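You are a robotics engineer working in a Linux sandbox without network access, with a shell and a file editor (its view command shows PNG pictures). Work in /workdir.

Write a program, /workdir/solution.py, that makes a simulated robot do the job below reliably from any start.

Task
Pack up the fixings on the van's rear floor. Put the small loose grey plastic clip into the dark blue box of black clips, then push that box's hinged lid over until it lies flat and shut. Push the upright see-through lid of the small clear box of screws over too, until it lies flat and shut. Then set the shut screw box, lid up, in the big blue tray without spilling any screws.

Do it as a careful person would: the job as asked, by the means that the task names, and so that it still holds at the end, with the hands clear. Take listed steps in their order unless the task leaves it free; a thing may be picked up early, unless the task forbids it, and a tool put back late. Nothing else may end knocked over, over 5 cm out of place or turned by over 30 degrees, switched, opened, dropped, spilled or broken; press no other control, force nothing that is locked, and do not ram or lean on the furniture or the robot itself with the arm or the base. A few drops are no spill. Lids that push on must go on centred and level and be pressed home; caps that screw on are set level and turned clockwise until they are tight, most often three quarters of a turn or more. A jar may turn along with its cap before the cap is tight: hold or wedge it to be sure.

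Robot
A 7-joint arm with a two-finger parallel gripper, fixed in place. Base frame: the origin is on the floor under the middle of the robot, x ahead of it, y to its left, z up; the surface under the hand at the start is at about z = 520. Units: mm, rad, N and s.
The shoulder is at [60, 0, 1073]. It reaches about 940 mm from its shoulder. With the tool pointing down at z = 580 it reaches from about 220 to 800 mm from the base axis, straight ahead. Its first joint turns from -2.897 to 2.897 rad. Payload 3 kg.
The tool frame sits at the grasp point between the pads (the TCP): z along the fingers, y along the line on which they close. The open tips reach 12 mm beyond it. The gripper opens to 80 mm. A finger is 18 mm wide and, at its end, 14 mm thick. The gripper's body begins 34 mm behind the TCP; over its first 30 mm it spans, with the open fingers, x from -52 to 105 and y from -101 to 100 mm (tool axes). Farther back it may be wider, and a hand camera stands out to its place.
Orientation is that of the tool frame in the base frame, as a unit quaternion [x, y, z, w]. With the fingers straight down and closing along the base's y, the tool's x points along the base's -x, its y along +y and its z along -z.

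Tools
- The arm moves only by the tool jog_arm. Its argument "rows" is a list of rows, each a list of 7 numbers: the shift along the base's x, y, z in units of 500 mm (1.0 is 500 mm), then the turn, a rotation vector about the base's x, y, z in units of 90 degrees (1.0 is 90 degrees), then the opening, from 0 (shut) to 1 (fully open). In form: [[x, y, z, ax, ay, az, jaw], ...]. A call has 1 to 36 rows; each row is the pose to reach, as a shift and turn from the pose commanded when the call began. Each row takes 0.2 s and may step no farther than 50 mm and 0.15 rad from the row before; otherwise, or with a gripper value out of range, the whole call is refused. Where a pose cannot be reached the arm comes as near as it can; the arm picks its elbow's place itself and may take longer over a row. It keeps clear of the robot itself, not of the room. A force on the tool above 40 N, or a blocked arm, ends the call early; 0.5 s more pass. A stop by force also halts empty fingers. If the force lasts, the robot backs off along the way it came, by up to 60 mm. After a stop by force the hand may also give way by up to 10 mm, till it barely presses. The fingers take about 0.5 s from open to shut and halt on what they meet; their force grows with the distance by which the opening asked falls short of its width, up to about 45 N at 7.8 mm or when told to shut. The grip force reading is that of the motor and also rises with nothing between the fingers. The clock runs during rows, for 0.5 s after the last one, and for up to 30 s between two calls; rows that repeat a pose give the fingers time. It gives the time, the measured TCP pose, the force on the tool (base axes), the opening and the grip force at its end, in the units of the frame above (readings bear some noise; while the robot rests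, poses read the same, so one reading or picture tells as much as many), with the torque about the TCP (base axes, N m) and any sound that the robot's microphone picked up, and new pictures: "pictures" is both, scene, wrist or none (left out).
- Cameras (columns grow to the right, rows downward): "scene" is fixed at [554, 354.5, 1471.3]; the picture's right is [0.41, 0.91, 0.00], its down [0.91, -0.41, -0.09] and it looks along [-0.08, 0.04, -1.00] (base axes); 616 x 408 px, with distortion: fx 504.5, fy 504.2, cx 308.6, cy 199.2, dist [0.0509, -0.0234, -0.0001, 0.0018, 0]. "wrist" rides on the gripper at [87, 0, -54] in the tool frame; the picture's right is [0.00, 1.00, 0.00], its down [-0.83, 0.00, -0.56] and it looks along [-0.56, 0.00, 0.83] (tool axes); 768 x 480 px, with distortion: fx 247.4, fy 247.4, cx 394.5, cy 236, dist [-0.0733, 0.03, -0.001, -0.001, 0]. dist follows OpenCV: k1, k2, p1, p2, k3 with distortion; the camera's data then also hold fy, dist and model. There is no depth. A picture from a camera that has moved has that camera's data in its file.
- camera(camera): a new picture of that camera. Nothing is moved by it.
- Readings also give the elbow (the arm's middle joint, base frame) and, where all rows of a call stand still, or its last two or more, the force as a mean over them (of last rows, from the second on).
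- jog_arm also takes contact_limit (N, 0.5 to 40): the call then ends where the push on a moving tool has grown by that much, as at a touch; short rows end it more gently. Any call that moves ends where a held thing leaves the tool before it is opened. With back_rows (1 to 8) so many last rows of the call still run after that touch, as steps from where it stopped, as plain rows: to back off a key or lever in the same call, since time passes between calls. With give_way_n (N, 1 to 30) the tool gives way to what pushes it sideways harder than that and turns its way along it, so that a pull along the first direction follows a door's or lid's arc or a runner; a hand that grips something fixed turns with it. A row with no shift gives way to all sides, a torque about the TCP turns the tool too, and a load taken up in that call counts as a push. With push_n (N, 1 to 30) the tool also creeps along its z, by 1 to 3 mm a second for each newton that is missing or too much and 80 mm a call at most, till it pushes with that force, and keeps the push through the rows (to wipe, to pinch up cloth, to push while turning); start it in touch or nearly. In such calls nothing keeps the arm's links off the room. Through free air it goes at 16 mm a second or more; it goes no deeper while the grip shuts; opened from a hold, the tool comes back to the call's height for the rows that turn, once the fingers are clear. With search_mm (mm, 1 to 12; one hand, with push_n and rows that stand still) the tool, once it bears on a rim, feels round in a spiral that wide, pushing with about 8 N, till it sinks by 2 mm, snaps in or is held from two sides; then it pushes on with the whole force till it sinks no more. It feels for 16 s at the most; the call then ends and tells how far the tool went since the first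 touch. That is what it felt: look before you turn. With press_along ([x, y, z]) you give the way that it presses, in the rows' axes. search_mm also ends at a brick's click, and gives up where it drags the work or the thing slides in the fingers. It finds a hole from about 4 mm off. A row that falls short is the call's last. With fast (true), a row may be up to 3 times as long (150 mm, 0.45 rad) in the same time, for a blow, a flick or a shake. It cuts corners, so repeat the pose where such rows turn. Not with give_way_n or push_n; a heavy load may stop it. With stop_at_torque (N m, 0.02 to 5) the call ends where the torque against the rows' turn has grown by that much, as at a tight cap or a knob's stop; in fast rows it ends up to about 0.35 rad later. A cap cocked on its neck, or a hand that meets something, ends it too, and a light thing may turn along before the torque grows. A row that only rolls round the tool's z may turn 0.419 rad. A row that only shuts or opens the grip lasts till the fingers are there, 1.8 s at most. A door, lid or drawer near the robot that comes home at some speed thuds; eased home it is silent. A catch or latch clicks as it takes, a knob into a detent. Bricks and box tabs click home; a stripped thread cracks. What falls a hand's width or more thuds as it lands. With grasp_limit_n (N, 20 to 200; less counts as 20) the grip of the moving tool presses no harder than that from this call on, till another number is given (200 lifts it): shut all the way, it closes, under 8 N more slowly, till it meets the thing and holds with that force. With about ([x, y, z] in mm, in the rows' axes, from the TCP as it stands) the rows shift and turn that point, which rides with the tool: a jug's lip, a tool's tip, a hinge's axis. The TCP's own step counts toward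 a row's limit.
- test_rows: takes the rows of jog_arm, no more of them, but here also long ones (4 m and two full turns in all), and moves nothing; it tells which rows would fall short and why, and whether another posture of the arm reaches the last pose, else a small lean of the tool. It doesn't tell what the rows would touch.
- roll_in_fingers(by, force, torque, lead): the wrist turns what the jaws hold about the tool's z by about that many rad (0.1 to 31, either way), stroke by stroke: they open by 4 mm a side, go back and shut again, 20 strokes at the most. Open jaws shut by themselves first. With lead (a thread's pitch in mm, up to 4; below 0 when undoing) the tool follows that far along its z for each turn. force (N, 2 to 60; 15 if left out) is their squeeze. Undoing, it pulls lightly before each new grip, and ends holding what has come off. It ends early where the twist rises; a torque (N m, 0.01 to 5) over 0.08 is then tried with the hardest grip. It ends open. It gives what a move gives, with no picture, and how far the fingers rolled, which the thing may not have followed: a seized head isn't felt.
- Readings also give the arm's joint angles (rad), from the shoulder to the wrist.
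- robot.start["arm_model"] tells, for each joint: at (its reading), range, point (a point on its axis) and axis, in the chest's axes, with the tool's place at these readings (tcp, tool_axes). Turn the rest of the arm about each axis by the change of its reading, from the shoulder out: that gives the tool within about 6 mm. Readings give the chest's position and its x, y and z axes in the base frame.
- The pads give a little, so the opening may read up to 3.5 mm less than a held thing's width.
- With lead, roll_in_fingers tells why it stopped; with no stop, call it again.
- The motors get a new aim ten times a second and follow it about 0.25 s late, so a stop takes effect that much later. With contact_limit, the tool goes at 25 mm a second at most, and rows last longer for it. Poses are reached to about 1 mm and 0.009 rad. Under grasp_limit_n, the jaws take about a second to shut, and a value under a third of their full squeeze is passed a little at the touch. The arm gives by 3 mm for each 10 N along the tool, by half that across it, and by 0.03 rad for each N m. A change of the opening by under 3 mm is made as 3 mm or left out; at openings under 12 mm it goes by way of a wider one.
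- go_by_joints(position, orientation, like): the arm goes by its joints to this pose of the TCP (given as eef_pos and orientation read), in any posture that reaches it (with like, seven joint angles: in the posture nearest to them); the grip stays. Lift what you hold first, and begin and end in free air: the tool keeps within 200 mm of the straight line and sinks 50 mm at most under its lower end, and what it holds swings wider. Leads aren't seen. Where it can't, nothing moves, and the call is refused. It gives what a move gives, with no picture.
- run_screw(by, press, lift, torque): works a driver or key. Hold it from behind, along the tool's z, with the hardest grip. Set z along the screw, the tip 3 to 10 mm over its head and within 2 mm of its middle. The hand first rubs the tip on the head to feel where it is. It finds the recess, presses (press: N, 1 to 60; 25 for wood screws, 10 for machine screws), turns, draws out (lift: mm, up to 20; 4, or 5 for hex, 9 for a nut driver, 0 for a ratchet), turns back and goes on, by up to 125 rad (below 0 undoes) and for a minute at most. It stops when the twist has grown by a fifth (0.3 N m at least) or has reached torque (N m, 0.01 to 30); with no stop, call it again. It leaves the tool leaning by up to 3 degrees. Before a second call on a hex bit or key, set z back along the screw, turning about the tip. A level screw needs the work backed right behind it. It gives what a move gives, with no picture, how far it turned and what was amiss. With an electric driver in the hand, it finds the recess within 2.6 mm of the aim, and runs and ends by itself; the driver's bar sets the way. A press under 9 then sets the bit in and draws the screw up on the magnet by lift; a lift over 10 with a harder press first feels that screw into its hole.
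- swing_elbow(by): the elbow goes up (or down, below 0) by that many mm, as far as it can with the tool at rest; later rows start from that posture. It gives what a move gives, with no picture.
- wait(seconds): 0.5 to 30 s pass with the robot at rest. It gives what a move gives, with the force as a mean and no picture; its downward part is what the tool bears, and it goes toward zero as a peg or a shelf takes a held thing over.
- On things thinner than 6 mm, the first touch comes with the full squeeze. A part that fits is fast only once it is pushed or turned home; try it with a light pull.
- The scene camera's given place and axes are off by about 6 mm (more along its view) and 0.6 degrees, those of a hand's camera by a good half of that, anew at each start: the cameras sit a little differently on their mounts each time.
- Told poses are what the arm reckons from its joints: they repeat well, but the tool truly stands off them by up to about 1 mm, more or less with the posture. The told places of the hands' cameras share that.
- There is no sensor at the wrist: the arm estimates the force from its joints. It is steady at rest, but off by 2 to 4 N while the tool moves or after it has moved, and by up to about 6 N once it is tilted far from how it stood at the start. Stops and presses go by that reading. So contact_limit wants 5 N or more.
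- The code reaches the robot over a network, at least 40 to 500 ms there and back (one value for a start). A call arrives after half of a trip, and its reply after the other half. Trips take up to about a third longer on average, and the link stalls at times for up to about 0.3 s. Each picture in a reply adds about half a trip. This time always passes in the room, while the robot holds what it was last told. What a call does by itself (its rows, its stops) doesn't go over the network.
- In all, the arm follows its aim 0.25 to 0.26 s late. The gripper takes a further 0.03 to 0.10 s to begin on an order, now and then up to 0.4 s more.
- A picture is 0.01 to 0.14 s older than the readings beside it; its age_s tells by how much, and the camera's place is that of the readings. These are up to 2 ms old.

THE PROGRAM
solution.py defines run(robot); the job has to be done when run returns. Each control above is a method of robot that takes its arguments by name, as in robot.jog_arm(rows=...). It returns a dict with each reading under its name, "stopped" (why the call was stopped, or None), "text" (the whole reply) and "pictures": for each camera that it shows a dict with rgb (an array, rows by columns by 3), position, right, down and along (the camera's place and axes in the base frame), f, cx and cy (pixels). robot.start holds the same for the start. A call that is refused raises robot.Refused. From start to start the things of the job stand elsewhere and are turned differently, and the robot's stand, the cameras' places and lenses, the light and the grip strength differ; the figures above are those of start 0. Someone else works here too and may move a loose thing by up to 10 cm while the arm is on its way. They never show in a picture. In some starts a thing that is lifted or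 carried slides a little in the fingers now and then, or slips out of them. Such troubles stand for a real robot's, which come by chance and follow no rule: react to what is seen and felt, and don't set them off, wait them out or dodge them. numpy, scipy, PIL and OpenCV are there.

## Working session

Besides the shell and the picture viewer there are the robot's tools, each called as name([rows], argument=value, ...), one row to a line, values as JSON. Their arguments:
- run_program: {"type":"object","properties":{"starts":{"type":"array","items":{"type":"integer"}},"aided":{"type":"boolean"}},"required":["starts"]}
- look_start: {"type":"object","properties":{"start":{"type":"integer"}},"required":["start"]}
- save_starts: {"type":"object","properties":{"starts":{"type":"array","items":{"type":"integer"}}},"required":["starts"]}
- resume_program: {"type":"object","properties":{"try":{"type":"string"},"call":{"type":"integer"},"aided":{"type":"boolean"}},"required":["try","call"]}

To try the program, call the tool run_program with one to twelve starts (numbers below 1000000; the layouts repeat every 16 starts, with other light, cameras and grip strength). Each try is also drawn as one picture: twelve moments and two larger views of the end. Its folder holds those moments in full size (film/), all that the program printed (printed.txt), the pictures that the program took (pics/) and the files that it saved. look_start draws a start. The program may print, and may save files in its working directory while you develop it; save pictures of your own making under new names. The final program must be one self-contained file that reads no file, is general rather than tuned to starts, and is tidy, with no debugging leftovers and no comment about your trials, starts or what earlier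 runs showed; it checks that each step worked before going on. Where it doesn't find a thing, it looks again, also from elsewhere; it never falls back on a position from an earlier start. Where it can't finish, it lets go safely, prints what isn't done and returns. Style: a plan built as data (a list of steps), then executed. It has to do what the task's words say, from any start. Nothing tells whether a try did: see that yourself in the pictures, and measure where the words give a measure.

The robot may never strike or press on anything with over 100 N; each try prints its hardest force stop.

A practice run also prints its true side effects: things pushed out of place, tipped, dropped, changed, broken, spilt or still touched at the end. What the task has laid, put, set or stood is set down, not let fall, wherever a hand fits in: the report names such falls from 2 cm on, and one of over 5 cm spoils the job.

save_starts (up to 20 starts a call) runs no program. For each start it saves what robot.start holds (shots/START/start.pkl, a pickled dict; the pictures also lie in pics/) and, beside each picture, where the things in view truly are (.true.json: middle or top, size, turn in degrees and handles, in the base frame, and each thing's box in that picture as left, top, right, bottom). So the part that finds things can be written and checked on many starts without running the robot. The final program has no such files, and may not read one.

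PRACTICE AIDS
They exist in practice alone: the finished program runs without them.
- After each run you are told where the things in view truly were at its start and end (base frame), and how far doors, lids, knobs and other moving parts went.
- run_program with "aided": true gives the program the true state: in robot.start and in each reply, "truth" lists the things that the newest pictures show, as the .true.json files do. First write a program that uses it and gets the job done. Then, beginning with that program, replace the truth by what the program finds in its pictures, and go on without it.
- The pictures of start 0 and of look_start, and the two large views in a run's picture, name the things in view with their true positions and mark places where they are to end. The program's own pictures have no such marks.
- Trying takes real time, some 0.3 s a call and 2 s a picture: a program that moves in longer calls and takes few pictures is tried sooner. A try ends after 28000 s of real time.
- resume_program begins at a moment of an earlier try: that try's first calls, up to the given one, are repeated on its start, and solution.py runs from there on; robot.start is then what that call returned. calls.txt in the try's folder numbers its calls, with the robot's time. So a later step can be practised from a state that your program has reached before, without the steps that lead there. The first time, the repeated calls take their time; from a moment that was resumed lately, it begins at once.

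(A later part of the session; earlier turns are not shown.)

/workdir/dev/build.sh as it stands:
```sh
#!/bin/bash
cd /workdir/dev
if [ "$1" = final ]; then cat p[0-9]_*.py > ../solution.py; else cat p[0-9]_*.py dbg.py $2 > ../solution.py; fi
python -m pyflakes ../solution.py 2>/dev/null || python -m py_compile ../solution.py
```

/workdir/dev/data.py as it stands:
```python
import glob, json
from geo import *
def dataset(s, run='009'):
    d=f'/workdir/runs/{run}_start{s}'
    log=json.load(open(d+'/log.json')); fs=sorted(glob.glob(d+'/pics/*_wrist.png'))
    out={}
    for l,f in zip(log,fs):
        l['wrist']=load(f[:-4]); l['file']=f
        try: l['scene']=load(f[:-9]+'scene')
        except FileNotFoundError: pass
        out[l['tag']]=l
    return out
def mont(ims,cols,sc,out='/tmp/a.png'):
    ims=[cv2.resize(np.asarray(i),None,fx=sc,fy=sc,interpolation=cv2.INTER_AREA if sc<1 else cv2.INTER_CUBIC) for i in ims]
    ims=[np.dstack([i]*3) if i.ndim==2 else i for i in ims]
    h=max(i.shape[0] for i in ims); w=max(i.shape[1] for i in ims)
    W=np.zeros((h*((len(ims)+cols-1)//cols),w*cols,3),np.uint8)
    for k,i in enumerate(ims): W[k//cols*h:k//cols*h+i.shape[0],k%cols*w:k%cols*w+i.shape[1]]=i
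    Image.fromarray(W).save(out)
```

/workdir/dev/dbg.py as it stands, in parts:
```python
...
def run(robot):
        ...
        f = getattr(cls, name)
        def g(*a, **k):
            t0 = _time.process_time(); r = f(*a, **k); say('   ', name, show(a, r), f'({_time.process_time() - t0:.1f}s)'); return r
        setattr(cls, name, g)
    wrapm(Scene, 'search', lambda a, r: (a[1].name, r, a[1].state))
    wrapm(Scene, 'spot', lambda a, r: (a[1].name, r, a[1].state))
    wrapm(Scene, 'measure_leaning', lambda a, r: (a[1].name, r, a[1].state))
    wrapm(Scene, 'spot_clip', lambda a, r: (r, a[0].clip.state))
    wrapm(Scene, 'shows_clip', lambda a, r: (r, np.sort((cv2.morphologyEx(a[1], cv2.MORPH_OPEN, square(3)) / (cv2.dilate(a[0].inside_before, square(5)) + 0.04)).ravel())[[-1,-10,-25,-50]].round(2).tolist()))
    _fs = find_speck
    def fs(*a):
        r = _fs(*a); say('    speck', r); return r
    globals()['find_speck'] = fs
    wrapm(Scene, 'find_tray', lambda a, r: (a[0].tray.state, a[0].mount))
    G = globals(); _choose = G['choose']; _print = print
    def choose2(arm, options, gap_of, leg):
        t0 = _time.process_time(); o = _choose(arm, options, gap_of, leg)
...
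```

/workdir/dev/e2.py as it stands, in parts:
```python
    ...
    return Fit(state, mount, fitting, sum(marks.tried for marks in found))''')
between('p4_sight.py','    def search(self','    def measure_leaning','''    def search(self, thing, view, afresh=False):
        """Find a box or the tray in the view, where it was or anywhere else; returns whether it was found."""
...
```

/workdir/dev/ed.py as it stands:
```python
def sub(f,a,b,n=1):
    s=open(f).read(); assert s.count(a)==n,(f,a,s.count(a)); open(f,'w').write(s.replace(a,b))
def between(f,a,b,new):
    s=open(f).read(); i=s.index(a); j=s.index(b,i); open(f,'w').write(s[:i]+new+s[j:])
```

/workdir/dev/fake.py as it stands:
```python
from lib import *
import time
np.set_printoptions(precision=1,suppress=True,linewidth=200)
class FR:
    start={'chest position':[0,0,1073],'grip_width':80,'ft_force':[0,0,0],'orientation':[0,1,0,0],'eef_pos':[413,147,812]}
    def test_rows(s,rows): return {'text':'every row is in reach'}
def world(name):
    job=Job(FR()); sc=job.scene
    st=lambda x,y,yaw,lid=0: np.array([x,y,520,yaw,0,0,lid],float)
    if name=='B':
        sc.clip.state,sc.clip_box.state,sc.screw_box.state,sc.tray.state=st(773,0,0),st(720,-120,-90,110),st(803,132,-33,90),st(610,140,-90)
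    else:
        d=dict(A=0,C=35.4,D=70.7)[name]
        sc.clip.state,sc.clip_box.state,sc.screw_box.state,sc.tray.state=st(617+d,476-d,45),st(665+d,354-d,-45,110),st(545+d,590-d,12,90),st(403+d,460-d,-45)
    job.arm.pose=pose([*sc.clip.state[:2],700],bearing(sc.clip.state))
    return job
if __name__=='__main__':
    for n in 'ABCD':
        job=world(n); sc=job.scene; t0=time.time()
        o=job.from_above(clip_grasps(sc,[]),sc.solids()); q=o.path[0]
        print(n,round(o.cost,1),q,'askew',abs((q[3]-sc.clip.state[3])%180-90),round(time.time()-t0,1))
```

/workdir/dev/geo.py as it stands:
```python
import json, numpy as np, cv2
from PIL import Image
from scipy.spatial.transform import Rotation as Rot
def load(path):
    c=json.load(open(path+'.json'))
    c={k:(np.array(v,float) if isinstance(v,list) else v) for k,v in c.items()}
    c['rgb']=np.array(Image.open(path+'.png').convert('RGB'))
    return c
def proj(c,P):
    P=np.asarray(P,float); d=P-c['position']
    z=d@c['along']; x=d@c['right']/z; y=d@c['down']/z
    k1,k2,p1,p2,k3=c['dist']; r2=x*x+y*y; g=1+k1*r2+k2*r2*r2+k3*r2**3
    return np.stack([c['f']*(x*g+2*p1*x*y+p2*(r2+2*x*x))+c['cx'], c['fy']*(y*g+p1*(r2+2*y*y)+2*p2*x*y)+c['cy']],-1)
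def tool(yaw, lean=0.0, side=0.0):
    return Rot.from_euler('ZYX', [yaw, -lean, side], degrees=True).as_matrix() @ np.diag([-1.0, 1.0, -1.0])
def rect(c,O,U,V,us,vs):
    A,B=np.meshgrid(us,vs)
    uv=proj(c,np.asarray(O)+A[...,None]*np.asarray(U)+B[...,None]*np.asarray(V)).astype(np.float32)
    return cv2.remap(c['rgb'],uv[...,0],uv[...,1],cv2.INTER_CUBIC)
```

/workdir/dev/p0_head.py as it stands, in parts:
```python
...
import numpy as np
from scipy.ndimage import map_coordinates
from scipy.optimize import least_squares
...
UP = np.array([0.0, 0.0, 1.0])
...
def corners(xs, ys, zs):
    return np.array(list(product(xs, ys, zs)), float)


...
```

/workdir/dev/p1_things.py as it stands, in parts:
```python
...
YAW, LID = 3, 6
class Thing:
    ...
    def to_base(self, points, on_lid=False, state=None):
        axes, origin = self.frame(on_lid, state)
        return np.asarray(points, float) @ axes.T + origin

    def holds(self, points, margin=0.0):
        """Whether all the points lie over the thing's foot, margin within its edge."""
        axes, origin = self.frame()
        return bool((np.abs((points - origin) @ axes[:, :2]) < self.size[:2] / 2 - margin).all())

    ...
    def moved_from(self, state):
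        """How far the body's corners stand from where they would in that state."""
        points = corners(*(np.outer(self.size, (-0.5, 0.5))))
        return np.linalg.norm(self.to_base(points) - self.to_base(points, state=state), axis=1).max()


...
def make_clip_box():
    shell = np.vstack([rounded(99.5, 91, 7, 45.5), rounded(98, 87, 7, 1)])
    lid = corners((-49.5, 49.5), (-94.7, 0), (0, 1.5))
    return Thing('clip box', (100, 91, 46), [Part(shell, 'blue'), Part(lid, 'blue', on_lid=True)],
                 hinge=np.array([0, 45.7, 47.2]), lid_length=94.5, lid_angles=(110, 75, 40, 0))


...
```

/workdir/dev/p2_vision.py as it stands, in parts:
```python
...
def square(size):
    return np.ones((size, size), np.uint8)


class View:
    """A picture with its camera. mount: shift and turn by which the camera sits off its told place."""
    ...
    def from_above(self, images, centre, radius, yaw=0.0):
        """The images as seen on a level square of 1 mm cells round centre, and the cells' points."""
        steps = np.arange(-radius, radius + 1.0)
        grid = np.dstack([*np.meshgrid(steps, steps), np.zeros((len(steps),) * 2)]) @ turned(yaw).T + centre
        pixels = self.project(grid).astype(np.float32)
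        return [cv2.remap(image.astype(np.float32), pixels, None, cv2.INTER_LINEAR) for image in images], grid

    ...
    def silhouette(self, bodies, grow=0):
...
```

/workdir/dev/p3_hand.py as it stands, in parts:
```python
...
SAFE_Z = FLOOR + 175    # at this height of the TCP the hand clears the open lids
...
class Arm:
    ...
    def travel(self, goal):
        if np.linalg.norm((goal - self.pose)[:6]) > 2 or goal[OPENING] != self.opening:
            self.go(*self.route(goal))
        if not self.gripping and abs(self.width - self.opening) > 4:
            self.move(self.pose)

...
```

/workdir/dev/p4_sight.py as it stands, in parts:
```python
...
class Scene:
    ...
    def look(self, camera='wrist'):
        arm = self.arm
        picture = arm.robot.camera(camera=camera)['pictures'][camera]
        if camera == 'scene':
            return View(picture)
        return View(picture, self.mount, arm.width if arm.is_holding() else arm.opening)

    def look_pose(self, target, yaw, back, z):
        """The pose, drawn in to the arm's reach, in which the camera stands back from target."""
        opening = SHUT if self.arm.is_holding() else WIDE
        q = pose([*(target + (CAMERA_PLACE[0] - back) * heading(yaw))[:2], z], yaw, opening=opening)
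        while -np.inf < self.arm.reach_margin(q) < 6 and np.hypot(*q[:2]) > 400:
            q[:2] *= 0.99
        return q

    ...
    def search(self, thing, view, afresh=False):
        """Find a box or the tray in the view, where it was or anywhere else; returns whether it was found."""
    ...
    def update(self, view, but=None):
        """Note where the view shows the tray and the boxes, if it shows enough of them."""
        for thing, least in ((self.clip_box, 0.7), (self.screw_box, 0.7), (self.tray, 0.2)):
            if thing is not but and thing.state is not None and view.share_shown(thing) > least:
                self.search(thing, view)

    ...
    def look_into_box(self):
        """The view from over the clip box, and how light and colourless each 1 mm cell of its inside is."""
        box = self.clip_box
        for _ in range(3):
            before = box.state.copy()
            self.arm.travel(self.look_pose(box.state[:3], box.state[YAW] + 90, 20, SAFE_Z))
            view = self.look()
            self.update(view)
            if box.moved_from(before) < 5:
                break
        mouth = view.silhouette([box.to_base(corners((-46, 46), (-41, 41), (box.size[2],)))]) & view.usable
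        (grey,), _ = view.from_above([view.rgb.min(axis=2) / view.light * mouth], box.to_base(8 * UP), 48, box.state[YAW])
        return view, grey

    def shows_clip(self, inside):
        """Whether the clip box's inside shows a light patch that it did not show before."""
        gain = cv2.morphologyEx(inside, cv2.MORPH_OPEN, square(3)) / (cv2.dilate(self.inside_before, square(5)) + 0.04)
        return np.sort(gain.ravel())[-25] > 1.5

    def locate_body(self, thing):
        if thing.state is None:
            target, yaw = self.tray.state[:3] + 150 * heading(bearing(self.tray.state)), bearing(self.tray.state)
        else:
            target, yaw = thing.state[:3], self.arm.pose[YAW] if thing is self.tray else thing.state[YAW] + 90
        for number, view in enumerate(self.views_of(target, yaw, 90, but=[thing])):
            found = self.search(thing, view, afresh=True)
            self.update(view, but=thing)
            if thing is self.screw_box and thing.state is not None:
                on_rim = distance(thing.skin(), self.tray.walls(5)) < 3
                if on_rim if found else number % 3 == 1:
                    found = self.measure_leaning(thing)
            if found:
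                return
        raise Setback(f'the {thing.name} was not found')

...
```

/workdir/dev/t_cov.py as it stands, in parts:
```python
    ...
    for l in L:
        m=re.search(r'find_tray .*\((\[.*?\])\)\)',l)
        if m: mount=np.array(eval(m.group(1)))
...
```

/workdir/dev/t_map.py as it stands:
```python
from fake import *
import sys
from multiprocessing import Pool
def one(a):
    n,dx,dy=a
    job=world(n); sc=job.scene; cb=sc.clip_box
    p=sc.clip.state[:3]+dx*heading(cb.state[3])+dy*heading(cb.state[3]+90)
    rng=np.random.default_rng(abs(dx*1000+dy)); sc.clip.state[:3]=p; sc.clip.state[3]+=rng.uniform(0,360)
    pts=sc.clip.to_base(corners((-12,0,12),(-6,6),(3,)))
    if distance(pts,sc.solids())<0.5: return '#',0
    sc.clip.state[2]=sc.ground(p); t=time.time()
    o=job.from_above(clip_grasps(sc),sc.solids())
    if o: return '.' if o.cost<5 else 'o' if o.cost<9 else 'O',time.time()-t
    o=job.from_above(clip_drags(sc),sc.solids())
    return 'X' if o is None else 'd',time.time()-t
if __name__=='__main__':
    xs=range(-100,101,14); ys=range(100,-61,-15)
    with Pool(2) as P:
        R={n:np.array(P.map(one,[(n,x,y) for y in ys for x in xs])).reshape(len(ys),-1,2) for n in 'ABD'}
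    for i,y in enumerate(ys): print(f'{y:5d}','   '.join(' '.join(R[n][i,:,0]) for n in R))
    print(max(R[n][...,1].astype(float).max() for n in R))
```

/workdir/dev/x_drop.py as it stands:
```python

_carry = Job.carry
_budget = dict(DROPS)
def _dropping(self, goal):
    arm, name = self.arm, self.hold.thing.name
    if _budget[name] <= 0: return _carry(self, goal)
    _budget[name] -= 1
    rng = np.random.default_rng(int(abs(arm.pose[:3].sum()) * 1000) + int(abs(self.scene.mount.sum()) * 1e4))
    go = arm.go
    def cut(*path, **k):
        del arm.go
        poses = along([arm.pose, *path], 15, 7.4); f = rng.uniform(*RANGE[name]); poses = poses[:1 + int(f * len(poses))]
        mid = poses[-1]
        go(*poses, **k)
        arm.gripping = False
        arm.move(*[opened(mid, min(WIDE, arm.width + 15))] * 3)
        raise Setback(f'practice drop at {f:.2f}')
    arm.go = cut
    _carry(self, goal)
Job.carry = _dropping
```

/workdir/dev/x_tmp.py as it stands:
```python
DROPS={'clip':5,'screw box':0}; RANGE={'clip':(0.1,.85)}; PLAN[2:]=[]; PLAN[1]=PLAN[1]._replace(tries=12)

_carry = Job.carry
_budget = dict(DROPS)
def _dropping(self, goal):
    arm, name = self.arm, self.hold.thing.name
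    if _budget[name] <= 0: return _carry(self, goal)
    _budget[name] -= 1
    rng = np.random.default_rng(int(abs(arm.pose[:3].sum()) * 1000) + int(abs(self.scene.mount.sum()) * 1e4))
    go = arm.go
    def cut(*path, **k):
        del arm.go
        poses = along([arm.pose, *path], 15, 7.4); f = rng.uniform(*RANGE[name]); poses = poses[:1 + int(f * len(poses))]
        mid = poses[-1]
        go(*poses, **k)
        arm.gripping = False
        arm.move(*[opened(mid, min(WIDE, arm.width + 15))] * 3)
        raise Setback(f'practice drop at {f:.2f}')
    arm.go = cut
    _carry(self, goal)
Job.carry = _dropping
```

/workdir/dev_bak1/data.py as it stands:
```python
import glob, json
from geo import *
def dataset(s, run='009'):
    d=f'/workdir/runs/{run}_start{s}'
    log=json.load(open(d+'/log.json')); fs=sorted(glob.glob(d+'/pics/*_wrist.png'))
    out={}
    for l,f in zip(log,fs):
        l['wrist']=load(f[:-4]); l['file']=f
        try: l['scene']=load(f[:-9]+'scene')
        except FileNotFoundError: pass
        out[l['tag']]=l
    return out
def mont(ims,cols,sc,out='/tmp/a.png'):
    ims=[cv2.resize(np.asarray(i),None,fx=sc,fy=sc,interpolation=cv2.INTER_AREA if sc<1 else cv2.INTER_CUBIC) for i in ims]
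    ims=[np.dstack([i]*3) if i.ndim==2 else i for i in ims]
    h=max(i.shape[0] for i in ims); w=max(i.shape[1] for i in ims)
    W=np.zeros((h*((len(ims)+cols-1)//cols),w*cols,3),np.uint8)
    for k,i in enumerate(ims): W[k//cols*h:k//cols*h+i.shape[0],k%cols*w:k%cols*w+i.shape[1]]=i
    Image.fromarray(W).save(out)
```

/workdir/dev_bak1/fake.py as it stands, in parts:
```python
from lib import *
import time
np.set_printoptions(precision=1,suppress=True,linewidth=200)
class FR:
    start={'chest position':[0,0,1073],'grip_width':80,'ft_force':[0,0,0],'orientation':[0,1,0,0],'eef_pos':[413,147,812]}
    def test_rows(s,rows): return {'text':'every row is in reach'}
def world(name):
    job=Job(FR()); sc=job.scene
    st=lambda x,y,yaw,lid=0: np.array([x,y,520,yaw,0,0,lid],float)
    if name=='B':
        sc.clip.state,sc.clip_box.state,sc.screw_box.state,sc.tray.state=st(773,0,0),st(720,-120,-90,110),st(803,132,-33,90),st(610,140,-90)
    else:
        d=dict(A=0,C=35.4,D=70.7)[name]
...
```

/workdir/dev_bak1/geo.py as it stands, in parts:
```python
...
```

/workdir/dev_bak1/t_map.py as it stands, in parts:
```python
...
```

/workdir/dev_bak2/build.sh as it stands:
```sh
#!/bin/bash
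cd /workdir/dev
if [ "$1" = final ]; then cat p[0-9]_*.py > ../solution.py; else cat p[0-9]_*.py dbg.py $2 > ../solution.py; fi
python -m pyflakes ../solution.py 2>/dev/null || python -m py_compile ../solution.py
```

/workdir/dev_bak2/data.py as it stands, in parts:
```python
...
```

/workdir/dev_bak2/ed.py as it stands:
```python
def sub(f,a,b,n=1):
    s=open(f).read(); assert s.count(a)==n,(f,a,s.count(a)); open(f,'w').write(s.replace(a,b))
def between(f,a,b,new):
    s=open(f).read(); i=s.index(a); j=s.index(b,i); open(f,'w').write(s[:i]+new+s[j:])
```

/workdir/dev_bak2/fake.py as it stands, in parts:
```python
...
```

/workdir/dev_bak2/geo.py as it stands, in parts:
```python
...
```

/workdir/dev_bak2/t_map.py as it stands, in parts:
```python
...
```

```bash
cd /workdir/dev; sed -i 's/clip_grasps(sc)/clip_grasps(sc,[])/' t_map.py; export OMP_NUM_THREADS=1 OPENBLAS_NUM_THREADS=1; time timeout 570 python t_map.py
```

```text
  100 X X X X X X X X X X X X X X X   X X X X X X X X X X X X X X X   X X X X X X X X X X X X X X X
   85 # X X X X X X X X X X X X X X   # X X X d d X d X X X X X X X   # X X X X X X X X X X X X X X
   70 # # X X d d X X X X X X X X X   # # d d d d d d d d X X X X X   # # X X X X X X X X X X X X X
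   55 # # # d d d d d d X X X X X X   # # # d O O o O d d d X X X X   # # # X d X X X X X X X X X X
   40 # # # d d d O O d d d d X X X   # # # O o . . . . d d d X X X   # # # d d d d d d d X X X X X
   25 # # O O o . . . O O d d d X X   # # . . . . o . o . d d d X X   # # d d d o O d d d d d d X X
   10 # . . . . . o . o o O d d X X   # . . . . . . . . . O O d X X   # d o o . . o . d d d d d X X
   -5 o . . . . . . . o . o o # # #   o . . . . . . . . . . . # # #   o . . . . . . o o o d d # # #
  -20 d . . . . . o o . . . . # # #   d . . . . . o o . . . . # # #   d . . . . . o o . . o d # # #
  -35 . . . . . o o o . . . o # # #   . . . . . . o o . . . o # # #   . . . . . o o o o . . o # # #
  -50 . # # # # d # # # . o . # # #   . # # # # d # # # . o . # # #   . # # # # d # # # . o . # # #
12.39306902885437
real	8m59.058s
user	17m21.861s
sys	0m0.136s
```

```bash
cd /workdir/dev; cat > t_mov.py <<'E'
import glob,re,numpy as np
for d in sorted(glob.glob('/workdir/runs/0*_start*')):
    try: L=open(d+'/log.txt').read().split('\n')
    except FileNotFoundError: continue
    P={}
    for l in L:
        if 'grasp_l' in l: break
        m=re.search(r'TRUTH (.*?) (\(.*\))$',l)
        if m: P.setdefault(m.group(1),[]).append(eval(m.group(2)))
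    out=[]
    for n,p in P.items():
        a,b=np.array(p[0][0]),np.array(p[-1][0])
        if np.linalg.norm(a-b)>8:
            r=a[:2]-[60,0]; u=r/np.linalg.norm(r); dd=(b-a)[:2]
            out.append(f"{n} {a[:2]}->{b[:2]} out {dd@u:.0f} side {u[0]*dd[1]-u[1]*dd[0]:.0f} radial {np.linalg.norm(b[:2]-[60,0]):.0f} dyaw {p[-1][1]-p[0][1]}")
    print(d[14:],*out)
E
python t_mov.py
```

```text
010_start0
011_start1
011_start17
011_start2
011_start23
011_start26
011_start27
011_start28
011_start4
012_start4
013_start17
013_start23
013_start26
013_start27
013_start28
013_start29
013_start30
013_start31 curtain clip [617. 476.]->[550. 501.] out -35 side 63 radial 701 dyaw 1.0
014_start32
015_start33
016_start17
016_start26
016_start33 curtain clip [773.   0.]->[736.  80.] out -37 side 80 radial 681 dyaw -6.0
017_start17
018_start17 curtain clip [835. -22.]->[816. -17.] out -19 side 4 radial 756 dyaw -1.0
019_start0
019_start1
019_start2
019_start4
020_start17
020_start20
020_start3
020_start6
```

```bash
cd /workdir/dev; (echo "DROPS={'clip':5,'screw box':0}; RANGE={'clip':(0.1,.85)}; PLAN[2:]=[]"; cat x_drop.py) > x_tmp.py; ./build.sh dbg x_tmp.py; cat > clipsum.py <<'E'
import sys,glob,re
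for d in sorted(glob.glob(f'/workdir/runs/{sys.argv[1]}_start*'),key=lambda d:int(d.split('start')[1])):
    out=[]; last=None; shown=None
    for l in open(d+'/log.txt').read().replace('np.float64','').replace('array','').replace('np.','').split('\n'):
        l=re.sub(r' +',' ',l)
        if 'TRUTH curtain' in l: last=eval(l[20:])
        elif 'shows_clip' in l:
            v=eval(l[l.index('['):l.index(']')+1])[2]; t=f"[{'IN' if 'True' in l else 'out'} {v:.1f}]"
            if last!=shown: t+=f' @{[int(x) for x in last[0]]} tilt{last[2]}'; shown=last
            out.append(t)
        elif 'choose clip_drags' in l: out.append('nodrag' if 'None' in l else 'drag')
        elif 'choose clip_grasps None' in l: out.append('nograsp')
        elif 'grasp_l' in l: out.append('grip'+l.split(' w ')[1].strip())
        elif 'passed its limit' in l: out.append('40N')
        elif l.startswith('## Setback') and 'practice' in l: out.append('DROP\n   ')
        elif l.startswith('## Setback') or l.startswith('## Not'): out.append('<'+l.split('": ')[-1][:50]+'>\n   ')
        elif l.startswith('## Done: put'): out.append('DONE')
    print('==',d.split('/')[-1],' '.join(out))
E
```

```text
(no output)
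```

run_program(starts=[3], aided=true)

```text
start 3: the program ran to its end; ended at 340 s after 175 calls; force stops 0; side effects: none; picture: runs/021_start3/film.png
truly, at the start (base frame, mm): curtain clip middle [617.0, 476.0, 523.0], turned -45.0 degrees; clip box middle [665.0, 354.0, 543.0], turned -45.0 degrees; clip box lid middle [709.0, 399.0, 612.0], turned to 110.0 degrees (shut 0.0, open 110.0); screw box lid middle [538.0, 625.0, 585.0], turned to 90.0 degrees (shut 0.0, open 150.0); screw box middle [545.0, 591.0, 535.0], turned 12.0 degrees; bonded parts tray top [403.0, 460.0, 523.0], turned -45.0 degrees; insulating tape middle [679.0, 170.0, 529.0], turned -45.0 degrees; trim clip middle [667.0, 317.0, 534.0], turned -45.0 degrees; trim clip middle [646.0, 335.0, 534.0], turned -45.0 degrees
truly, at the end (base frame, mm): curtain clip middle [625.0, 361.0, 528.0], turned -60.0 degrees; clip box middle [665.0, 354.0, 543.0], turned -45.0 degrees; clip box lid middle [709.0, 399.0, 612.0], turned to 110.0 degrees (shut 0.0, open 110.0); screw box lid middle [538.0, 625.0, 585.0], turned to 90.0 degrees (shut 0.0, open 150.0); screw box middle [545.0, 591.0, 535.0], turned 12.0 degrees; bonded parts tray top [403.0, 460.0, 523.0], turned -45.0 degrees; screw middle [513.0, 564.0, 545.0], turned -164.0 degrees; screw middle [537.0, 569.0, 545.0], turned -163.0 degrees; screw middle [510.0, 577.0, 545.0], turned -174.0 degrees; bonded parts tray middle [403.0, 460.0, 535.0], turned -45.0 degrees; screw middle [510.0, 569.0, 539.0], turned -79.0 degrees; screw middle [521.0, 571.0, 539.0], turned 105.0 degrees; screw middle [534.0, 582.0, 545.0], turned 7.0 degrees; screw middle [532.0, 574.0, 539.0], turned -81.0 degrees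; screw middle [508.0, 589.0, 545.0], turned -174.0 degrees; screw middle [561.0, 574.0, 545.0], turned -165.0 degrees
truly, parts that move: clip box lid turns from 0 (shut) to 110 (open) degrees: 110 at the start, 110 to 110 on the way, 110 at the end; screw box lid turns from 0 (shut) to 150 (open) degrees: 90 at the start, 90 to 90 on the way, 90 at the end
Setback at "put the clip into the clip box": practice drop at 0.31
Setback at "put the clip into the clip box": practice drop at 0.79
Setback at "put the clip into the clip box": the hand cannot get at the clip
Setback at "put the clip into the clip box": the clip was not found
Setback at "put the clip into the clip box": the clip was not found
Setback at "put the clip into the clip box": the clip was not found
Setback at "put the clip into the clip box": the clip was not found
Setback at "put the clip into the clip box": the clip was not found
Not done: put the clip into the clip box
```

```bash
cd /workdir/dev; python clipsum.py 021; rm -f /tmp/a.png; cat > t_tmp.py <<'E'
from data import *
import re
ims=[]
d=f'/workdir/runs/021_start3'
L=open(d+'/log.txt').read().split('\n'); fs=sorted(glob.glob(d+'/pics/*_wrist.png'))[1:]
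k=-1; idx=[]
for l in L:
    if "camera {'camera': 'wrist'}" in l: k+=1
    if 'shows_clip' in l: idx.append(k); print(k,l[:120])
for k in (idx[0],idx[1]):
    c=load(fs[k][:-4]); im=c['rgb'][0:200,290:500]; ims+= [im,(255*(im/255.)**.45).astype(np.uint8)]
mont(ims,4,1.8)
E
python t_tmp.py
```

```text
== 021_start3 grip25.2 DROP
    [out 0.9] @[602, 452, 522] tilt170 grip12.5 DROP
    [out 1.3] @[625, 361, 528] tilt162 nograsp nodrag <the hand cannot get at the clip>
    [out 1.2] <the clip was not found>
    [out 1.4] <the clip was not found>
    [out 1.5] <the clip was not found>
    [out 0.9] <the clip was not found>
    [out 0.9] <the clip was not found>
    <## Not done: put the clip into the clip box>
   
6     shows_clip (np.False_, [0.9100000262260437, 0.8999999761581421, 0.8700000047683716, 0.8299999833106995]) (0.0s)
9     shows_clip (np.False_, [1.8700000047683716, 1.4299999475479126, 1.2899999618530273, 0.9800000190734863]) (0.0s)
11     shows_clip (np.False_, [1.4600000381469727, 1.2699999809265137, 1.159999966621399, 0.9599999785423279]) (0.0s)
18     shows_clip (np.False_, [2.0199999809265137, 1.840000033378601, 1.399999976158142, 1.0399999618530273]) (0.0s)
25     shows_clip (np.False_, [2.049999952316284, 1.7999999523162842, 1.4600000381469727, 1.190000057220459]) (0.0s)
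32     shows_clip (np.False_, [1.0700000524520874, 1.0099999904632568, 0.949999988079071, 0.8700000047683716]) (0.0s)
39     shows_clip (np.False_, [1.2300000190734863, 1.1200000047683716, 0.9300000071525574, 0.800000011920929]) (0.0s)
```

View /tmp/a.png

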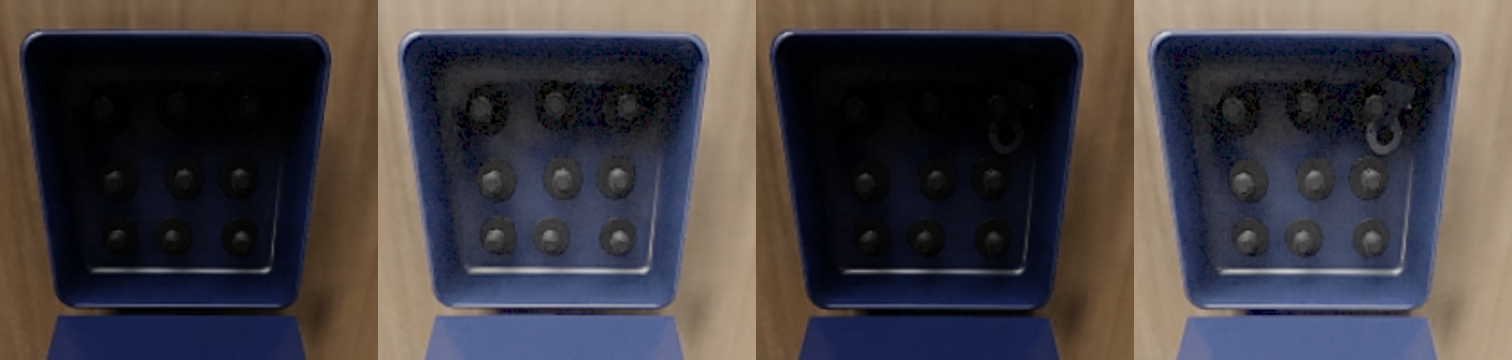

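```bash
cd /workdir/dev; cat > inboxdata.py <<'E'
from data import *
from fake import *
import re,pickle
def pairs(pattern):
    for run in sorted(glob.glob('/workdir/runs/'+pattern)):
        try: L=open(run+'/log.txt').read().replace('array','').split('\n')
        except FileNotFoundError: continue
        fs=sorted(glob.glob(run+'/pics/*_wrist.png'))[1:]; k=-1; mount=np.zeros(6); st=None; before=None; clip=None; looks=[]
        for l in L:
            m=re.search(r'find_tray .*\((\[.*?\])\)\)',l)
            if m: mount=np.array(eval(m.group(1)))
            if "camera {'camera': 'wrist'}" in l: k+=1
            m=re.search(r"search \('clip box', True, \((\[.*?\])\)",l)
            if m: st=np.array(eval(m.group(1)))
            m=re.search(r'TRUTH curtain clip (.*)',l)
            if m: clip=np.array(eval(m.group(1))[0])
            if l.startswith('## Done: find'): before=(fs[k],st.copy())
            if 'shows_clip' in l:
                box=make_clip_box(); box.state=st
                yield run[14:],mount,before,(fs[k],st.copy()),box.holds(clip)
def inside(f,st,mount,radius=48,z=8):
    view=View(load(f[:-4]),mount,80); box=make_clip_box(); box.state=st
    mouth = view.silhouette([box.to_base(corners((-46, 46), (-41, 41), (box.size[2],)))]) & view.usable
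    (grey,m), _ = view.from_above([view.rgb.min(axis=2) / view.light,mouth], box.to_base(z * UP), radius, box.state[YAW])
    return grey,m>.99,view.light,view.place
if __name__=='__main__':
    D=[]
    for pat in sys.argv[1:]:
        for run,mount,b,a,lab in pairs(pat):
            B,A=inside(*b,mount),inside(*a,mount)
            if np.linalg.norm(B[3]-A[3])<8: D.append((run,B,A,lab))
    pickle.dump(D,open('/tmp/I.pkl','wb')); print(len(D),sum(d[3] for d in D))
E
sed -i '1i import sys' inboxdata.py; python inboxdata.py '02*'; rm -f /tmp/a.png; cat > t_tmp.py <<'E'
from data import *
import pickle
D=pickle.load(open('/tmp/I.pkl','rb')); ims=[]
for run,B,A,lab in D:
    g=np.log((A[0]+.02)/(B[0]+.02))*(A[1]&B[1])
    im=np.dstack([np.clip(128+g*100,0,255).astype(np.uint8)]*3).copy(); cv2.putText(im,run[1:3]+'_'+run[9:]+(' IN' if lab else ''),(1,9),0,.3,(255,0,0),1); ims.append(im)
    print(run,lab,round(B[2]),round(A[2]),np.percentile(B[0][B[1]],[10,50,90]).round(3))  if len(ims)%6==0 else 0
mont(ims,10,1.5)
E
python t_tmp.py
```

```text
43 8
020_start17 False 80 81 [0.016 0.09  0.189]
020_start20 False 85 88 [0.025 0.094 0.199]
020_start3 False 78 85 [0.012 0.085 0.184]
020_start3 False 78 85 [0.012 0.085 0.184]
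020_start6 False 83 80 [0.018 0.095 0.198]
020_start6 False 83 82 [0.018 0.095 0.198]
021_start3 True 78 81 [0.012 0.084 0.182]
```

View /tmp/a.png

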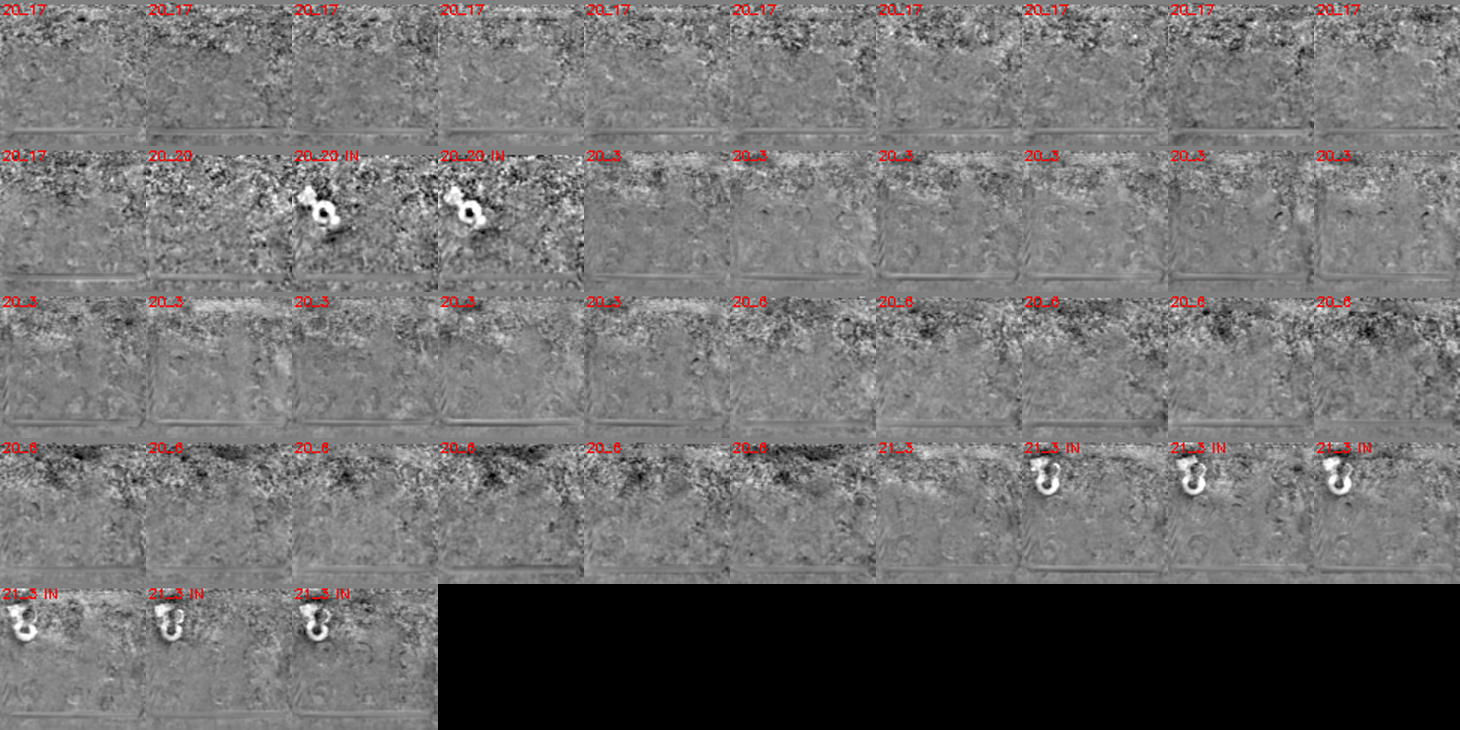

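```bash
cd /workdir/dev; cat > t_tmp.py <<'E'
from data import *
import pickle
D=pickle.load(open('/tmp/I.pkl','rb'))
def score(A,B,eps,s1,s2,shift=0):
    a,b=(np.log(cv2.GaussianBlur(X[0]*X[1],(0,0),s1)+eps) for X in (A,B))
    b=np.roll(b,shift,0)
    m=cv2.erode((A[1]&B[1]).astype(np.uint8),np.ones((5,5),np.uint8))
    g=cv2.GaussianBlur((a-b)*m,(0,0),s2)
    return g.max()
for eps in (.02,.04):
  for s1,s2 in ((.7,2),(.7,3),(.7,4),(1.5,3),(1.5,4)):
    print(eps,s1,s2,*[f"| shift{sh} empty {max(score(A,B,eps,s1,s2,sh) for r,B,A,l in D if not l):.2f} clip {min(score(A,B,eps,s1,s2,sh) for r,B,A,l in D if l):.2f}" for sh in (0,2,-2)])
E
python t_tmp.py
```

```text
0.02 0.7 2 | shift0 empty 0.59 clip 0.87 | shift2 empty 0.92 clip 0.81 | shift-2 empty 1.37 clip 1.26
0.02 0.7 3 | shift0 empty 0.49 clip 0.61 | shift2 empty 0.63 clip 0.54 | shift-2 empty 1.00 clip 0.87
0.02 0.7 4 | shift0 empty 0.42 clip 0.42 | shift2 empty 0.47 clip 0.38 | shift-2 empty 0.86 clip 0.70
0.02 1.5 3 | shift0 empty 0.48 clip 0.55 | shift2 empty 0.61 clip 0.54 | shift-2 empty 1.02 clip 0.87
0.02 1.5 4 | shift0 empty 0.40 clip 0.39 | shift2 empty 0.46 clip 0.40 | shift-2 empty 0.87 clip 0.72
0.04 0.7 2 | shift0 empty 0.45 clip 0.57 | shift2 empty 0.84 clip 0.70 | shift-2 empty 1.04 clip 0.93
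0.04 0.7 3 | shift0 empty 0.39 clip 0.40 | shift2 empty 0.56 clip 0.42 | shift-2 empty 0.76 clip 0.64
0.04 0.7 4 | shift0 empty 0.33 clip 0.27 | shift2 empty 0.39 clip 0.29 | shift-2 empty 0.67 clip 0.53
0.04 1.5 3 | shift0 empty 0.37 clip 0.36 | shift2 empty 0.55 clip 0.42 | shift-2 empty 0.79 clip 0.65
0.04 1.5 4 | shift0 empty 0.32 clip 0.25 | shift2 empty 0.39 clip 0.31 | shift-2 empty 0.69 clip 0.55
```

```bash
cd /workdir/dev; cat > t_tmp.py <<'E'
from data import *
import pickle
D=pickle.load(open('/tmp/I.pkl','rb'))
def score(A,B,eps,s1,dil,s2,shift=0):
    a,b=(cv2.GaussianBlur(X[0],(0,0),s1)+eps for X in (A,B))
    b=np.roll(b,shift,0); b=cv2.dilate(b,np.ones((dil,dil),np.uint8))
    m=np.zeros_like(a); m[48-40:48+41,48-45:48+46]=1; m*=A[1]&B[1]
    g=np.maximum(np.log(a/b),0)*m
    return cv2.GaussianBlur(g,(0,0),s2).max()
for eps in (.01,.02,.03):
  for s1,dil,s2 in ((.7,1,2),(.7,3,2),(1,3,2),(1,3,3),(.7,3,3),(.7,5,2),(1,5,2)):
    print(eps,s1,dil,s2,*[f"| sh{sh} empty {max(score(A,B,eps,s1,dil,s2,sh) for r,B,A,l in D if not l):.2f} clip {min(score(A,B,eps,s1,dil,s2,sh) for r,B,A,l in D if l):.2f}" for sh in (0,1,-1,2,-2)])
E
python t_tmp.py
```

```text
0.01 0.7 1 2 | sh0 empty 0.68 clip 1.21 | sh1 empty 0.74 clip 1.16 | sh-1 empty 0.69 clip 1.17 | sh2 empty 1.04 clip 1.11 | sh-2 empty 0.89 clip 1.17
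0.01 0.7 3 2 | sh0 empty 0.51 clip 0.89 | sh1 empty 0.56 clip 0.83 | sh-1 empty 0.52 clip 0.87 | sh2 empty 0.66 clip 0.78 | sh-2 empty 0.61 clip 0.89
0.01 1 3 2 | sh0 empty 0.52 clip 0.87 | sh1 empty 0.56 clip 0.81 | sh-1 empty 0.53 clip 0.86 | sh2 empty 0.65 clip 0.76 | sh-2 empty 0.62 clip 0.88
0.01 1 3 3 | sh0 empty 0.38 clip 0.62 | sh1 empty 0.40 clip 0.56 | sh-1 empty 0.42 clip 0.60 | sh2 empty 0.48 clip 0.51 | sh-2 empty 0.49 clip 0.62
0.01 0.7 3 3 | sh0 empty 0.37 clip 0.63 | sh1 empty 0.40 clip 0.57 | sh-1 empty 0.40 clip 0.61 | sh2 empty 0.47 clip 0.51 | sh-2 empty 0.47 clip 0.63
0.01 0.7 5 2 | sh0 empty 0.47 clip 0.61 | sh1 empty 0.49 clip 0.53 | sh-1 empty 0.47 clip 0.67 | sh2 empty 0.54 clip 0.59 | sh-2 empty 0.49 clip 0.65
0.01 1 5 2 | sh0 empty 0.48 clip 0.62 | sh1 empty 0.50 clip 0.53 | sh-1 empty 0.48 clip 0.67 | sh2 empty 0.54 clip 0.58 | sh-2 empty 0.50 clip 0.65
0.02 0.7 1 2 | sh0 empty 0.57 clip 0.88 | sh1 empty 0.62 clip 0.84 | sh-1 empty 0.57 clip 0.90 | sh2 empty 0.98 clip 0.84 | sh-2 empty 0.74 clip 0.85
0.02 0.7 3 2 | sh0 empty 0.44 clip 0.67 | sh1 empty 0.47 clip 0.63 | sh-1 empty 0.44 clip 0.70 | sh2 empty 0.58 clip 0.65 | sh-2 empty 0.51 clip 0.67
0.02 1 3 2 | sh0 empty 0.44 clip 0.66 | sh1 empty 0.47 clip 0.61 | sh-1 empty 0.45 clip 0.69 | sh2 empty 0.55 clip 0.64 | sh-2 empty 0.51 clip 0.66
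0.02 1 3 3 | sh0 empty 0.32 clip 0.47 | sh1 empty 0.34 clip 0.42 | sh-1 empty 0.35 clip 0.50 | sh2 empty 0.41 clip 0.44 | sh-2 empty 0.40 clip 0.47
0.02 0.7 3 3 | sh0 empty 0.32 clip 0.47 | sh1 empty 0.34 clip 0.43 | sh-1 empty 0.34 clip 0.50 | sh2 empty 0.42 clip 0.44 | sh-2 empty 0.39 clip 0.47
0.02 0.7 5 2 | sh0 empty 0.41 clip 0.47 | sh1 empty 0.42 clip 0.48 | sh-1 empty 0.40 clip 0.52 | sh2 empty 0.46 clip 0.51 | sh-2 empty 0.42 clip 0.53
0.02 1 5 2 | sh0 empty 0.41 clip 0.48 | sh1 empty 0.43 clip 0.45 | sh-1 empty 0.41 clip 0.52 | sh2 empty 0.46 clip 0.50 | sh-2 empty 0.43 clip 0.52
0.03 0.7 1 2 | sh0 empty 0.50 clip 0.70 | sh1 empty 0.59 clip 0.66 | sh-1 empty 0.50 clip 0.71 | sh2 empty 0.94 clip 0.81 | sh-2 empty 0.69 clip 0.72
0.03 0.7 3 2 | sh0 empty 0.38 clip 0.54 | sh1 empty 0.41 clip 0.51 | sh-1 empty 0.39 clip 0.57 | sh2 empty 0.55 clip 0.57 | sh-2 empty 0.44 clip 0.58
0.03 1 3 2 | sh0 empty 0.38 clip 0.53 | sh1 empty 0.41 clip 0.50 | sh-1 empty 0.39 clip 0.56 | sh2 empty 0.53 clip 0.56 | sh-2 empty 0.44 clip 0.57
0.03 1 3 3 | sh0 empty 0.28 clip 0.38 | sh1 empty 0.29 clip 0.35 | sh-1 empty 0.30 clip 0.40 | sh2 empty 0.39 clip 0.39 | sh-2 empty 0.34 clip 0.40
0.03 0.7 3 3 | sh0 empty 0.28 clip 0.38 | sh1 empty 0.29 clip 0.36 | sh-1 empty 0.29 clip 0.41 | sh2 empty 0.40 clip 0.39 | sh-2 empty 0.33 clip 0.41
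0.03 0.7 5 2 | sh0 empty 0.36 clip 0.39 | sh1 empty 0.37 clip 0.41 | sh-1 empty 0.35 clip 0.43 | sh2 empty 0.40 clip 0.46 | sh-2 empty 0.36 clip 0.46
0.03 1 5 2 | sh0 empty 0.36 clip 0.39 | sh1 empty 0.37 clip 0.40 | sh-1 empty 0.36 clip 0.43 | sh2 empty 0.40 clip 0.44 | sh-2 empty 0.37 clip 0.46
```

```bash
cd /workdir/dev; cat > t_tmp.py <<'E'
from data import *
import pickle
from scipy.ndimage import median_filter
D=pickle.load(open('/tmp/I.pkl','rb'))
def score(A,B,eps,dil,s2,shift=0):
    a,b=(X[0]+eps for X in (A,B))
    b=np.roll(b,shift,0); b=cv2.dilate(b,np.ones((dil,dil),np.uint8))
    m=np.zeros_like(a); m[48-40:48+41,48-45:48+46]=1; m*=A[1]&B[1]
    g=np.log(a/b); g=g-median_filter(g,(5,21))
    return cv2.GaussianBlur(g*m,(0,0),s2).max()
for eps in (.01,.02):
  for dil,s2 in ((1,1.5),(1,2),(3,1.5),(3,2),(3,3)):
    print(eps,dil,s2,*[f"| sh{sh} empty {max(score(A,B,eps,dil,s2,sh) for r,B,A,l in D if not l):.2f} clip {min(score(A,B,eps,dil,s2,sh) for r,B,A,l in D if l):.2f}" for sh in (0,1,-1,2,-2)])
print([(r[1:3]+r[9:],round(float(score(A,B,.015,3,2)),2),l) for r,B,A,l in D])
E
python t_tmp.py
```

```text
0.01 1 1.5 | sh0 empty 0.62 clip 1.12 | sh1 empty 0.70 clip 1.16 | sh-1 empty 0.71 clip 1.13 | sh2 empty 1.01 clip 1.30 | sh-2 empty 0.93 clip 1.08
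0.01 1 2 | sh0 empty 0.45 clip 0.89 | sh1 empty 0.53 clip 0.89 | sh-1 empty 0.55 clip 0.86 | sh2 empty 0.74 clip 0.99 | sh-2 empty 0.74 clip 0.88
0.01 3 1.5 | sh0 empty 0.57 clip 1.11 | sh1 empty 0.63 clip 1.09 | sh-1 empty 0.65 clip 1.03 | sh2 empty 0.86 clip 1.20 | sh-2 empty 0.79 clip 1.05
0.01 3 2 | sh0 empty 0.42 clip 0.83 | sh1 empty 0.46 clip 0.84 | sh-1 empty 0.51 clip 0.86 | sh2 empty 0.62 clip 0.89 | sh-2 empty 0.68 clip 0.83
0.01 3 3 | sh0 empty 0.24 clip 0.49 | sh1 empty 0.28 clip 0.52 | sh-1 empty 0.29 clip 0.50 | sh2 empty 0.33 clip 0.47 | sh-2 empty 0.42 clip 0.47
0.02 1 1.5 | sh0 empty 0.48 clip 0.85 | sh1 empty 0.61 clip 0.88 | sh-1 empty 0.56 clip 0.86 | sh2 empty 0.86 clip 0.98 | sh-2 empty 0.75 clip 0.81
0.02 1 2 | sh0 empty 0.36 clip 0.73 | sh1 empty 0.43 clip 0.66 | sh-1 empty 0.44 clip 0.72 | sh2 empty 0.63 clip 0.74 | sh-2 empty 0.59 clip 0.69
0.02 3 1.5 | sh0 empty 0.47 clip 0.85 | sh1 empty 0.47 clip 0.84 | sh-1 empty 0.51 clip 0.87 | sh2 empty 0.69 clip 0.92 | sh-2 empty 0.66 clip 0.87
0.02 3 2 | sh0 empty 0.33 clip 0.71 | sh1 empty 0.37 clip 0.65 | sh-1 empty 0.40 clip 0.68 | sh2 empty 0.49 clip 0.68 | sh-2 empty 0.54 clip 0.69
0.02 3 3 | sh0 empty 0.20 clip 0.40 | sh1 empty 0.22 clip 0.40 | sh-1 empty 0.22 clip 0.42 | sh2 empty 0.27 clip 0.36 | sh-2 empty 0.33 clip 0.43
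[('2017', 0.26, False), ('2017', 0.37, False), ('2017', 0.32, False), ('2017', 0.22, False), ('2017', 0.3, False), ('2017', 0.25, False), ('2017', 0.33, False), ('2017', 0.27, False), ('2017', 0.25, False), ('2017', 0.23, False), ('2017', 0.35, False), ('2020', 0.31, False), ('2020', 0.91, True), ('2020', 0.85, True), ('203', 0.24, False), ('203', 0.3, False), ('203', 0.26, False), ('203', 0.26, False), ('203', 0.25, False), ('203', 0.26, False), ('203', 0.35, False), ('203', 0.25, False), ('203', 0.21, False), ('203', 0.23, False), ('203', 0.29, False), ('206', 0.31, False), ('206', 0.22, False), ('206', 0.28, False), ('206', 0.29, False), ('206', 0.28, False), ('206', 0.32, False), ('206', 0.33, False), ('206', 0.25, False), ('206', 0.35, False), ('206', 0.24, False), ('206', 0.33, False), ('213', 0.31, False), ('213', 0.82, True), ('213', 0.76, True), ('213', 0.91, True), ('213', 0.82, True), ('213', 0.82, True), ('213', 0.85, True)]
```

```bash
cd /workdir/dev; sed -i 's/(5,21)/21/; s/for eps in (.01,.02)/for eps in (.015,)/; $d' t_tmp.py; python t_tmp.py; sed -i 's/median_filter(g,21)/median_filter(g,(9,33))/' t_tmp.py; python t_tmp.py
```

```text
0.015 1 1.5 | sh0 empty 0.63 clip 1.22 | sh1 empty 0.85 clip 1.20 | sh-1 empty 0.68 clip 1.16 | sh2 empty 1.17 clip 1.14 | sh-2 empty 1.04 clip 1.12
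0.015 1 2 | sh0 empty 0.49 clip 0.99 | sh1 empty 0.66 clip 0.98 | sh-1 empty 0.53 clip 1.02 | sh2 empty 0.95 clip 0.97 | sh-2 empty 0.78 clip 0.99
0.015 3 1.5 | sh0 empty 0.65 clip 1.12 | sh1 empty 0.78 clip 1.17 | sh-1 empty 0.64 clip 1.13 | sh2 empty 0.98 clip 1.08 | sh-2 empty 0.78 clip 1.11
0.015 3 2 | sh0 empty 0.52 clip 0.94 | sh1 empty 0.62 clip 0.94 | sh-1 empty 0.52 clip 0.97 | sh2 empty 0.74 clip 0.90 | sh-2 empty 0.63 clip 0.97
0.015 3 3 | sh0 empty 0.35 clip 0.60 | sh1 empty 0.40 clip 0.59 | sh-1 empty 0.35 clip 0.63 | sh2 empty 0.47 clip 0.54 | sh-2 empty 0.42 clip 0.65
0.015 1 1.5 | sh0 empty 0.57 clip 1.09 | sh1 empty 0.74 clip 1.11 | sh-1 empty 0.67 clip 1.05 | sh2 empty 1.15 clip 1.11 | sh-2 empty 1.09 clip 1.02
0.015 1 2 | sh0 empty 0.43 clip 0.91 | sh1 empty 0.59 clip 0.94 | sh-1 empty 0.53 clip 0.89 | sh2 empty 0.89 clip 0.85 | sh-2 empty 0.79 clip 0.89
0.015 3 1.5 | sh0 empty 0.59 clip 1.02 | sh1 empty 0.65 clip 1.07 | sh-1 empty 0.65 clip 1.02 | sh2 empty 0.89 clip 1.01 | sh-2 empty 0.80 clip 1.01
0.015 3 2 | sh0 empty 0.47 clip 0.86 | sh1 empty 0.48 clip 0.84 | sh-1 empty 0.52 clip 0.88 | sh2 empty 0.68 clip 0.81 | sh-2 empty 0.69 clip 0.88
0.015 3 3 | sh0 empty 0.31 clip 0.54 | sh1 empty 0.36 clip 0.48 | sh-1 empty 0.35 clip 0.57 | sh2 empty 0.40 clip 0.49 | sh-2 empty 0.44 clip 0.58
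```

```bash
cd /workdir/dev; cat > e3.py <<'E'
from ed import *
between('p4_sight.py','''        """The view from over the clip box, and how light''','    def locate_body','''        """The view from over the clip box, and how light and colourless each 1 mm cell of its inside is."""
        box = self.clip_box
        for _ in range(3):
            before = box.state.copy()
            self.arm.travel(self.look_pose(box.state[:3], box.state[YAW] + 90, 20, SAFE_Z))
            view = self.look()
            self.update(view)
            if box.moved_from(before) < 5:
                break
        mouth = view.silhouette([box.to_base(corners((-46, 46), (-41, 41), (box.size[2],)))]) & view.usable
        grey = np.where(mouth, view.rgb.min(axis=2) / view.light + 0.015, np.nan)
        return view, view.from_above([grey], box.to_base(8 * UP), 45, box.state[YAW])[0][0][5:-5]

    def shows_clip(self, inside):
        """Whether the clip box's inside shows a small light patch that it did not show before."""
        gain = np.nan_to_num(np.log(inside / maximum_filter(self.inside_before, 3)))
        return gaussian_filter(gain - median_filter(gain, (9, 33)), 2).max() > 0.7

''')
sub('p0_head.py','from scipy.ndimage import map_coordinates','from scipy.ndimage import gaussian_filter, map_coordinates, maximum_filter, median_filter')
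sub('dbg.py',"""np.sort((cv2.morphologyEx(a[1], cv2.MORPH_OPEN, square(3)) / (cv2.dilate(a[0].inside_before, square(5)) + 0.04)).ravel())[[-1,-10,-25,-50]].round(2).tolist()""","""[0, 0, (lambda g: round(float(gaussian_filter(g - median_filter(g, (9, 33)), 2).max()), 2))(np.nan_to_num(np.log(a[1] / maximum_filter(a[0].inside_before, 3))))]""")
E
python e3.py; cat > t_tmp.py <<'E'
from inboxdata import *
R=[]
for run,mount,b,a,lab in pairs('02*'):
    job=world('A'); sc=job.scene; sc.arm.travel=lambda q:0; sc.update=lambda v:0; I=[]; P=[]
    for f,st in (b,a):
        v=View(load(f[:-4]),mount,80); sc.look=lambda: v; sc.clip_box.state=st; I.append(sc.look_into_box()[1]); P.append(v.place)
    g=np.nan_to_num(np.log(I[1]/maximum_filter(I[0],3))); s=gaussian_filter(g-median_filter(g,(9,33)),2).max()
    R.append((round(float(s),2),lab,round(np.linalg.norm(P[0]-P[1])),round(float(np.isnan(I[1]).mean()),2)))
print(sorted(R)[-16:])
E
python t_tmp.py; grep -n "speck (" ../runs/021_start3/log.txt | cut -c1-120
```

```text
[(0.44, False, 3, 0.0), (0.47, False, 2, 0.0), (0.5, False, 3, 0.0), (0.55, False, 1, 0.0), (0.6, False, 2, 0.0), (0.61, False, 1, 0.0), (0.8, True, 1, 0.0), (0.89, True, 1, 0.0), (0.89, True, 1, 0.0), (0.94, False, 31, 0.0), (0.94, True, 1, 0.0), (0.96, True, 2, 0.0), (1.01, False, 12, 0.0), (1.03, True, 1, 0.0), (1.06, True, 1, 0.0), (1.07, True, 1, 0.0)]
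97:    speck (array([567.7, 415.9, 523. ]), np.float64(47.89576090542278))
```

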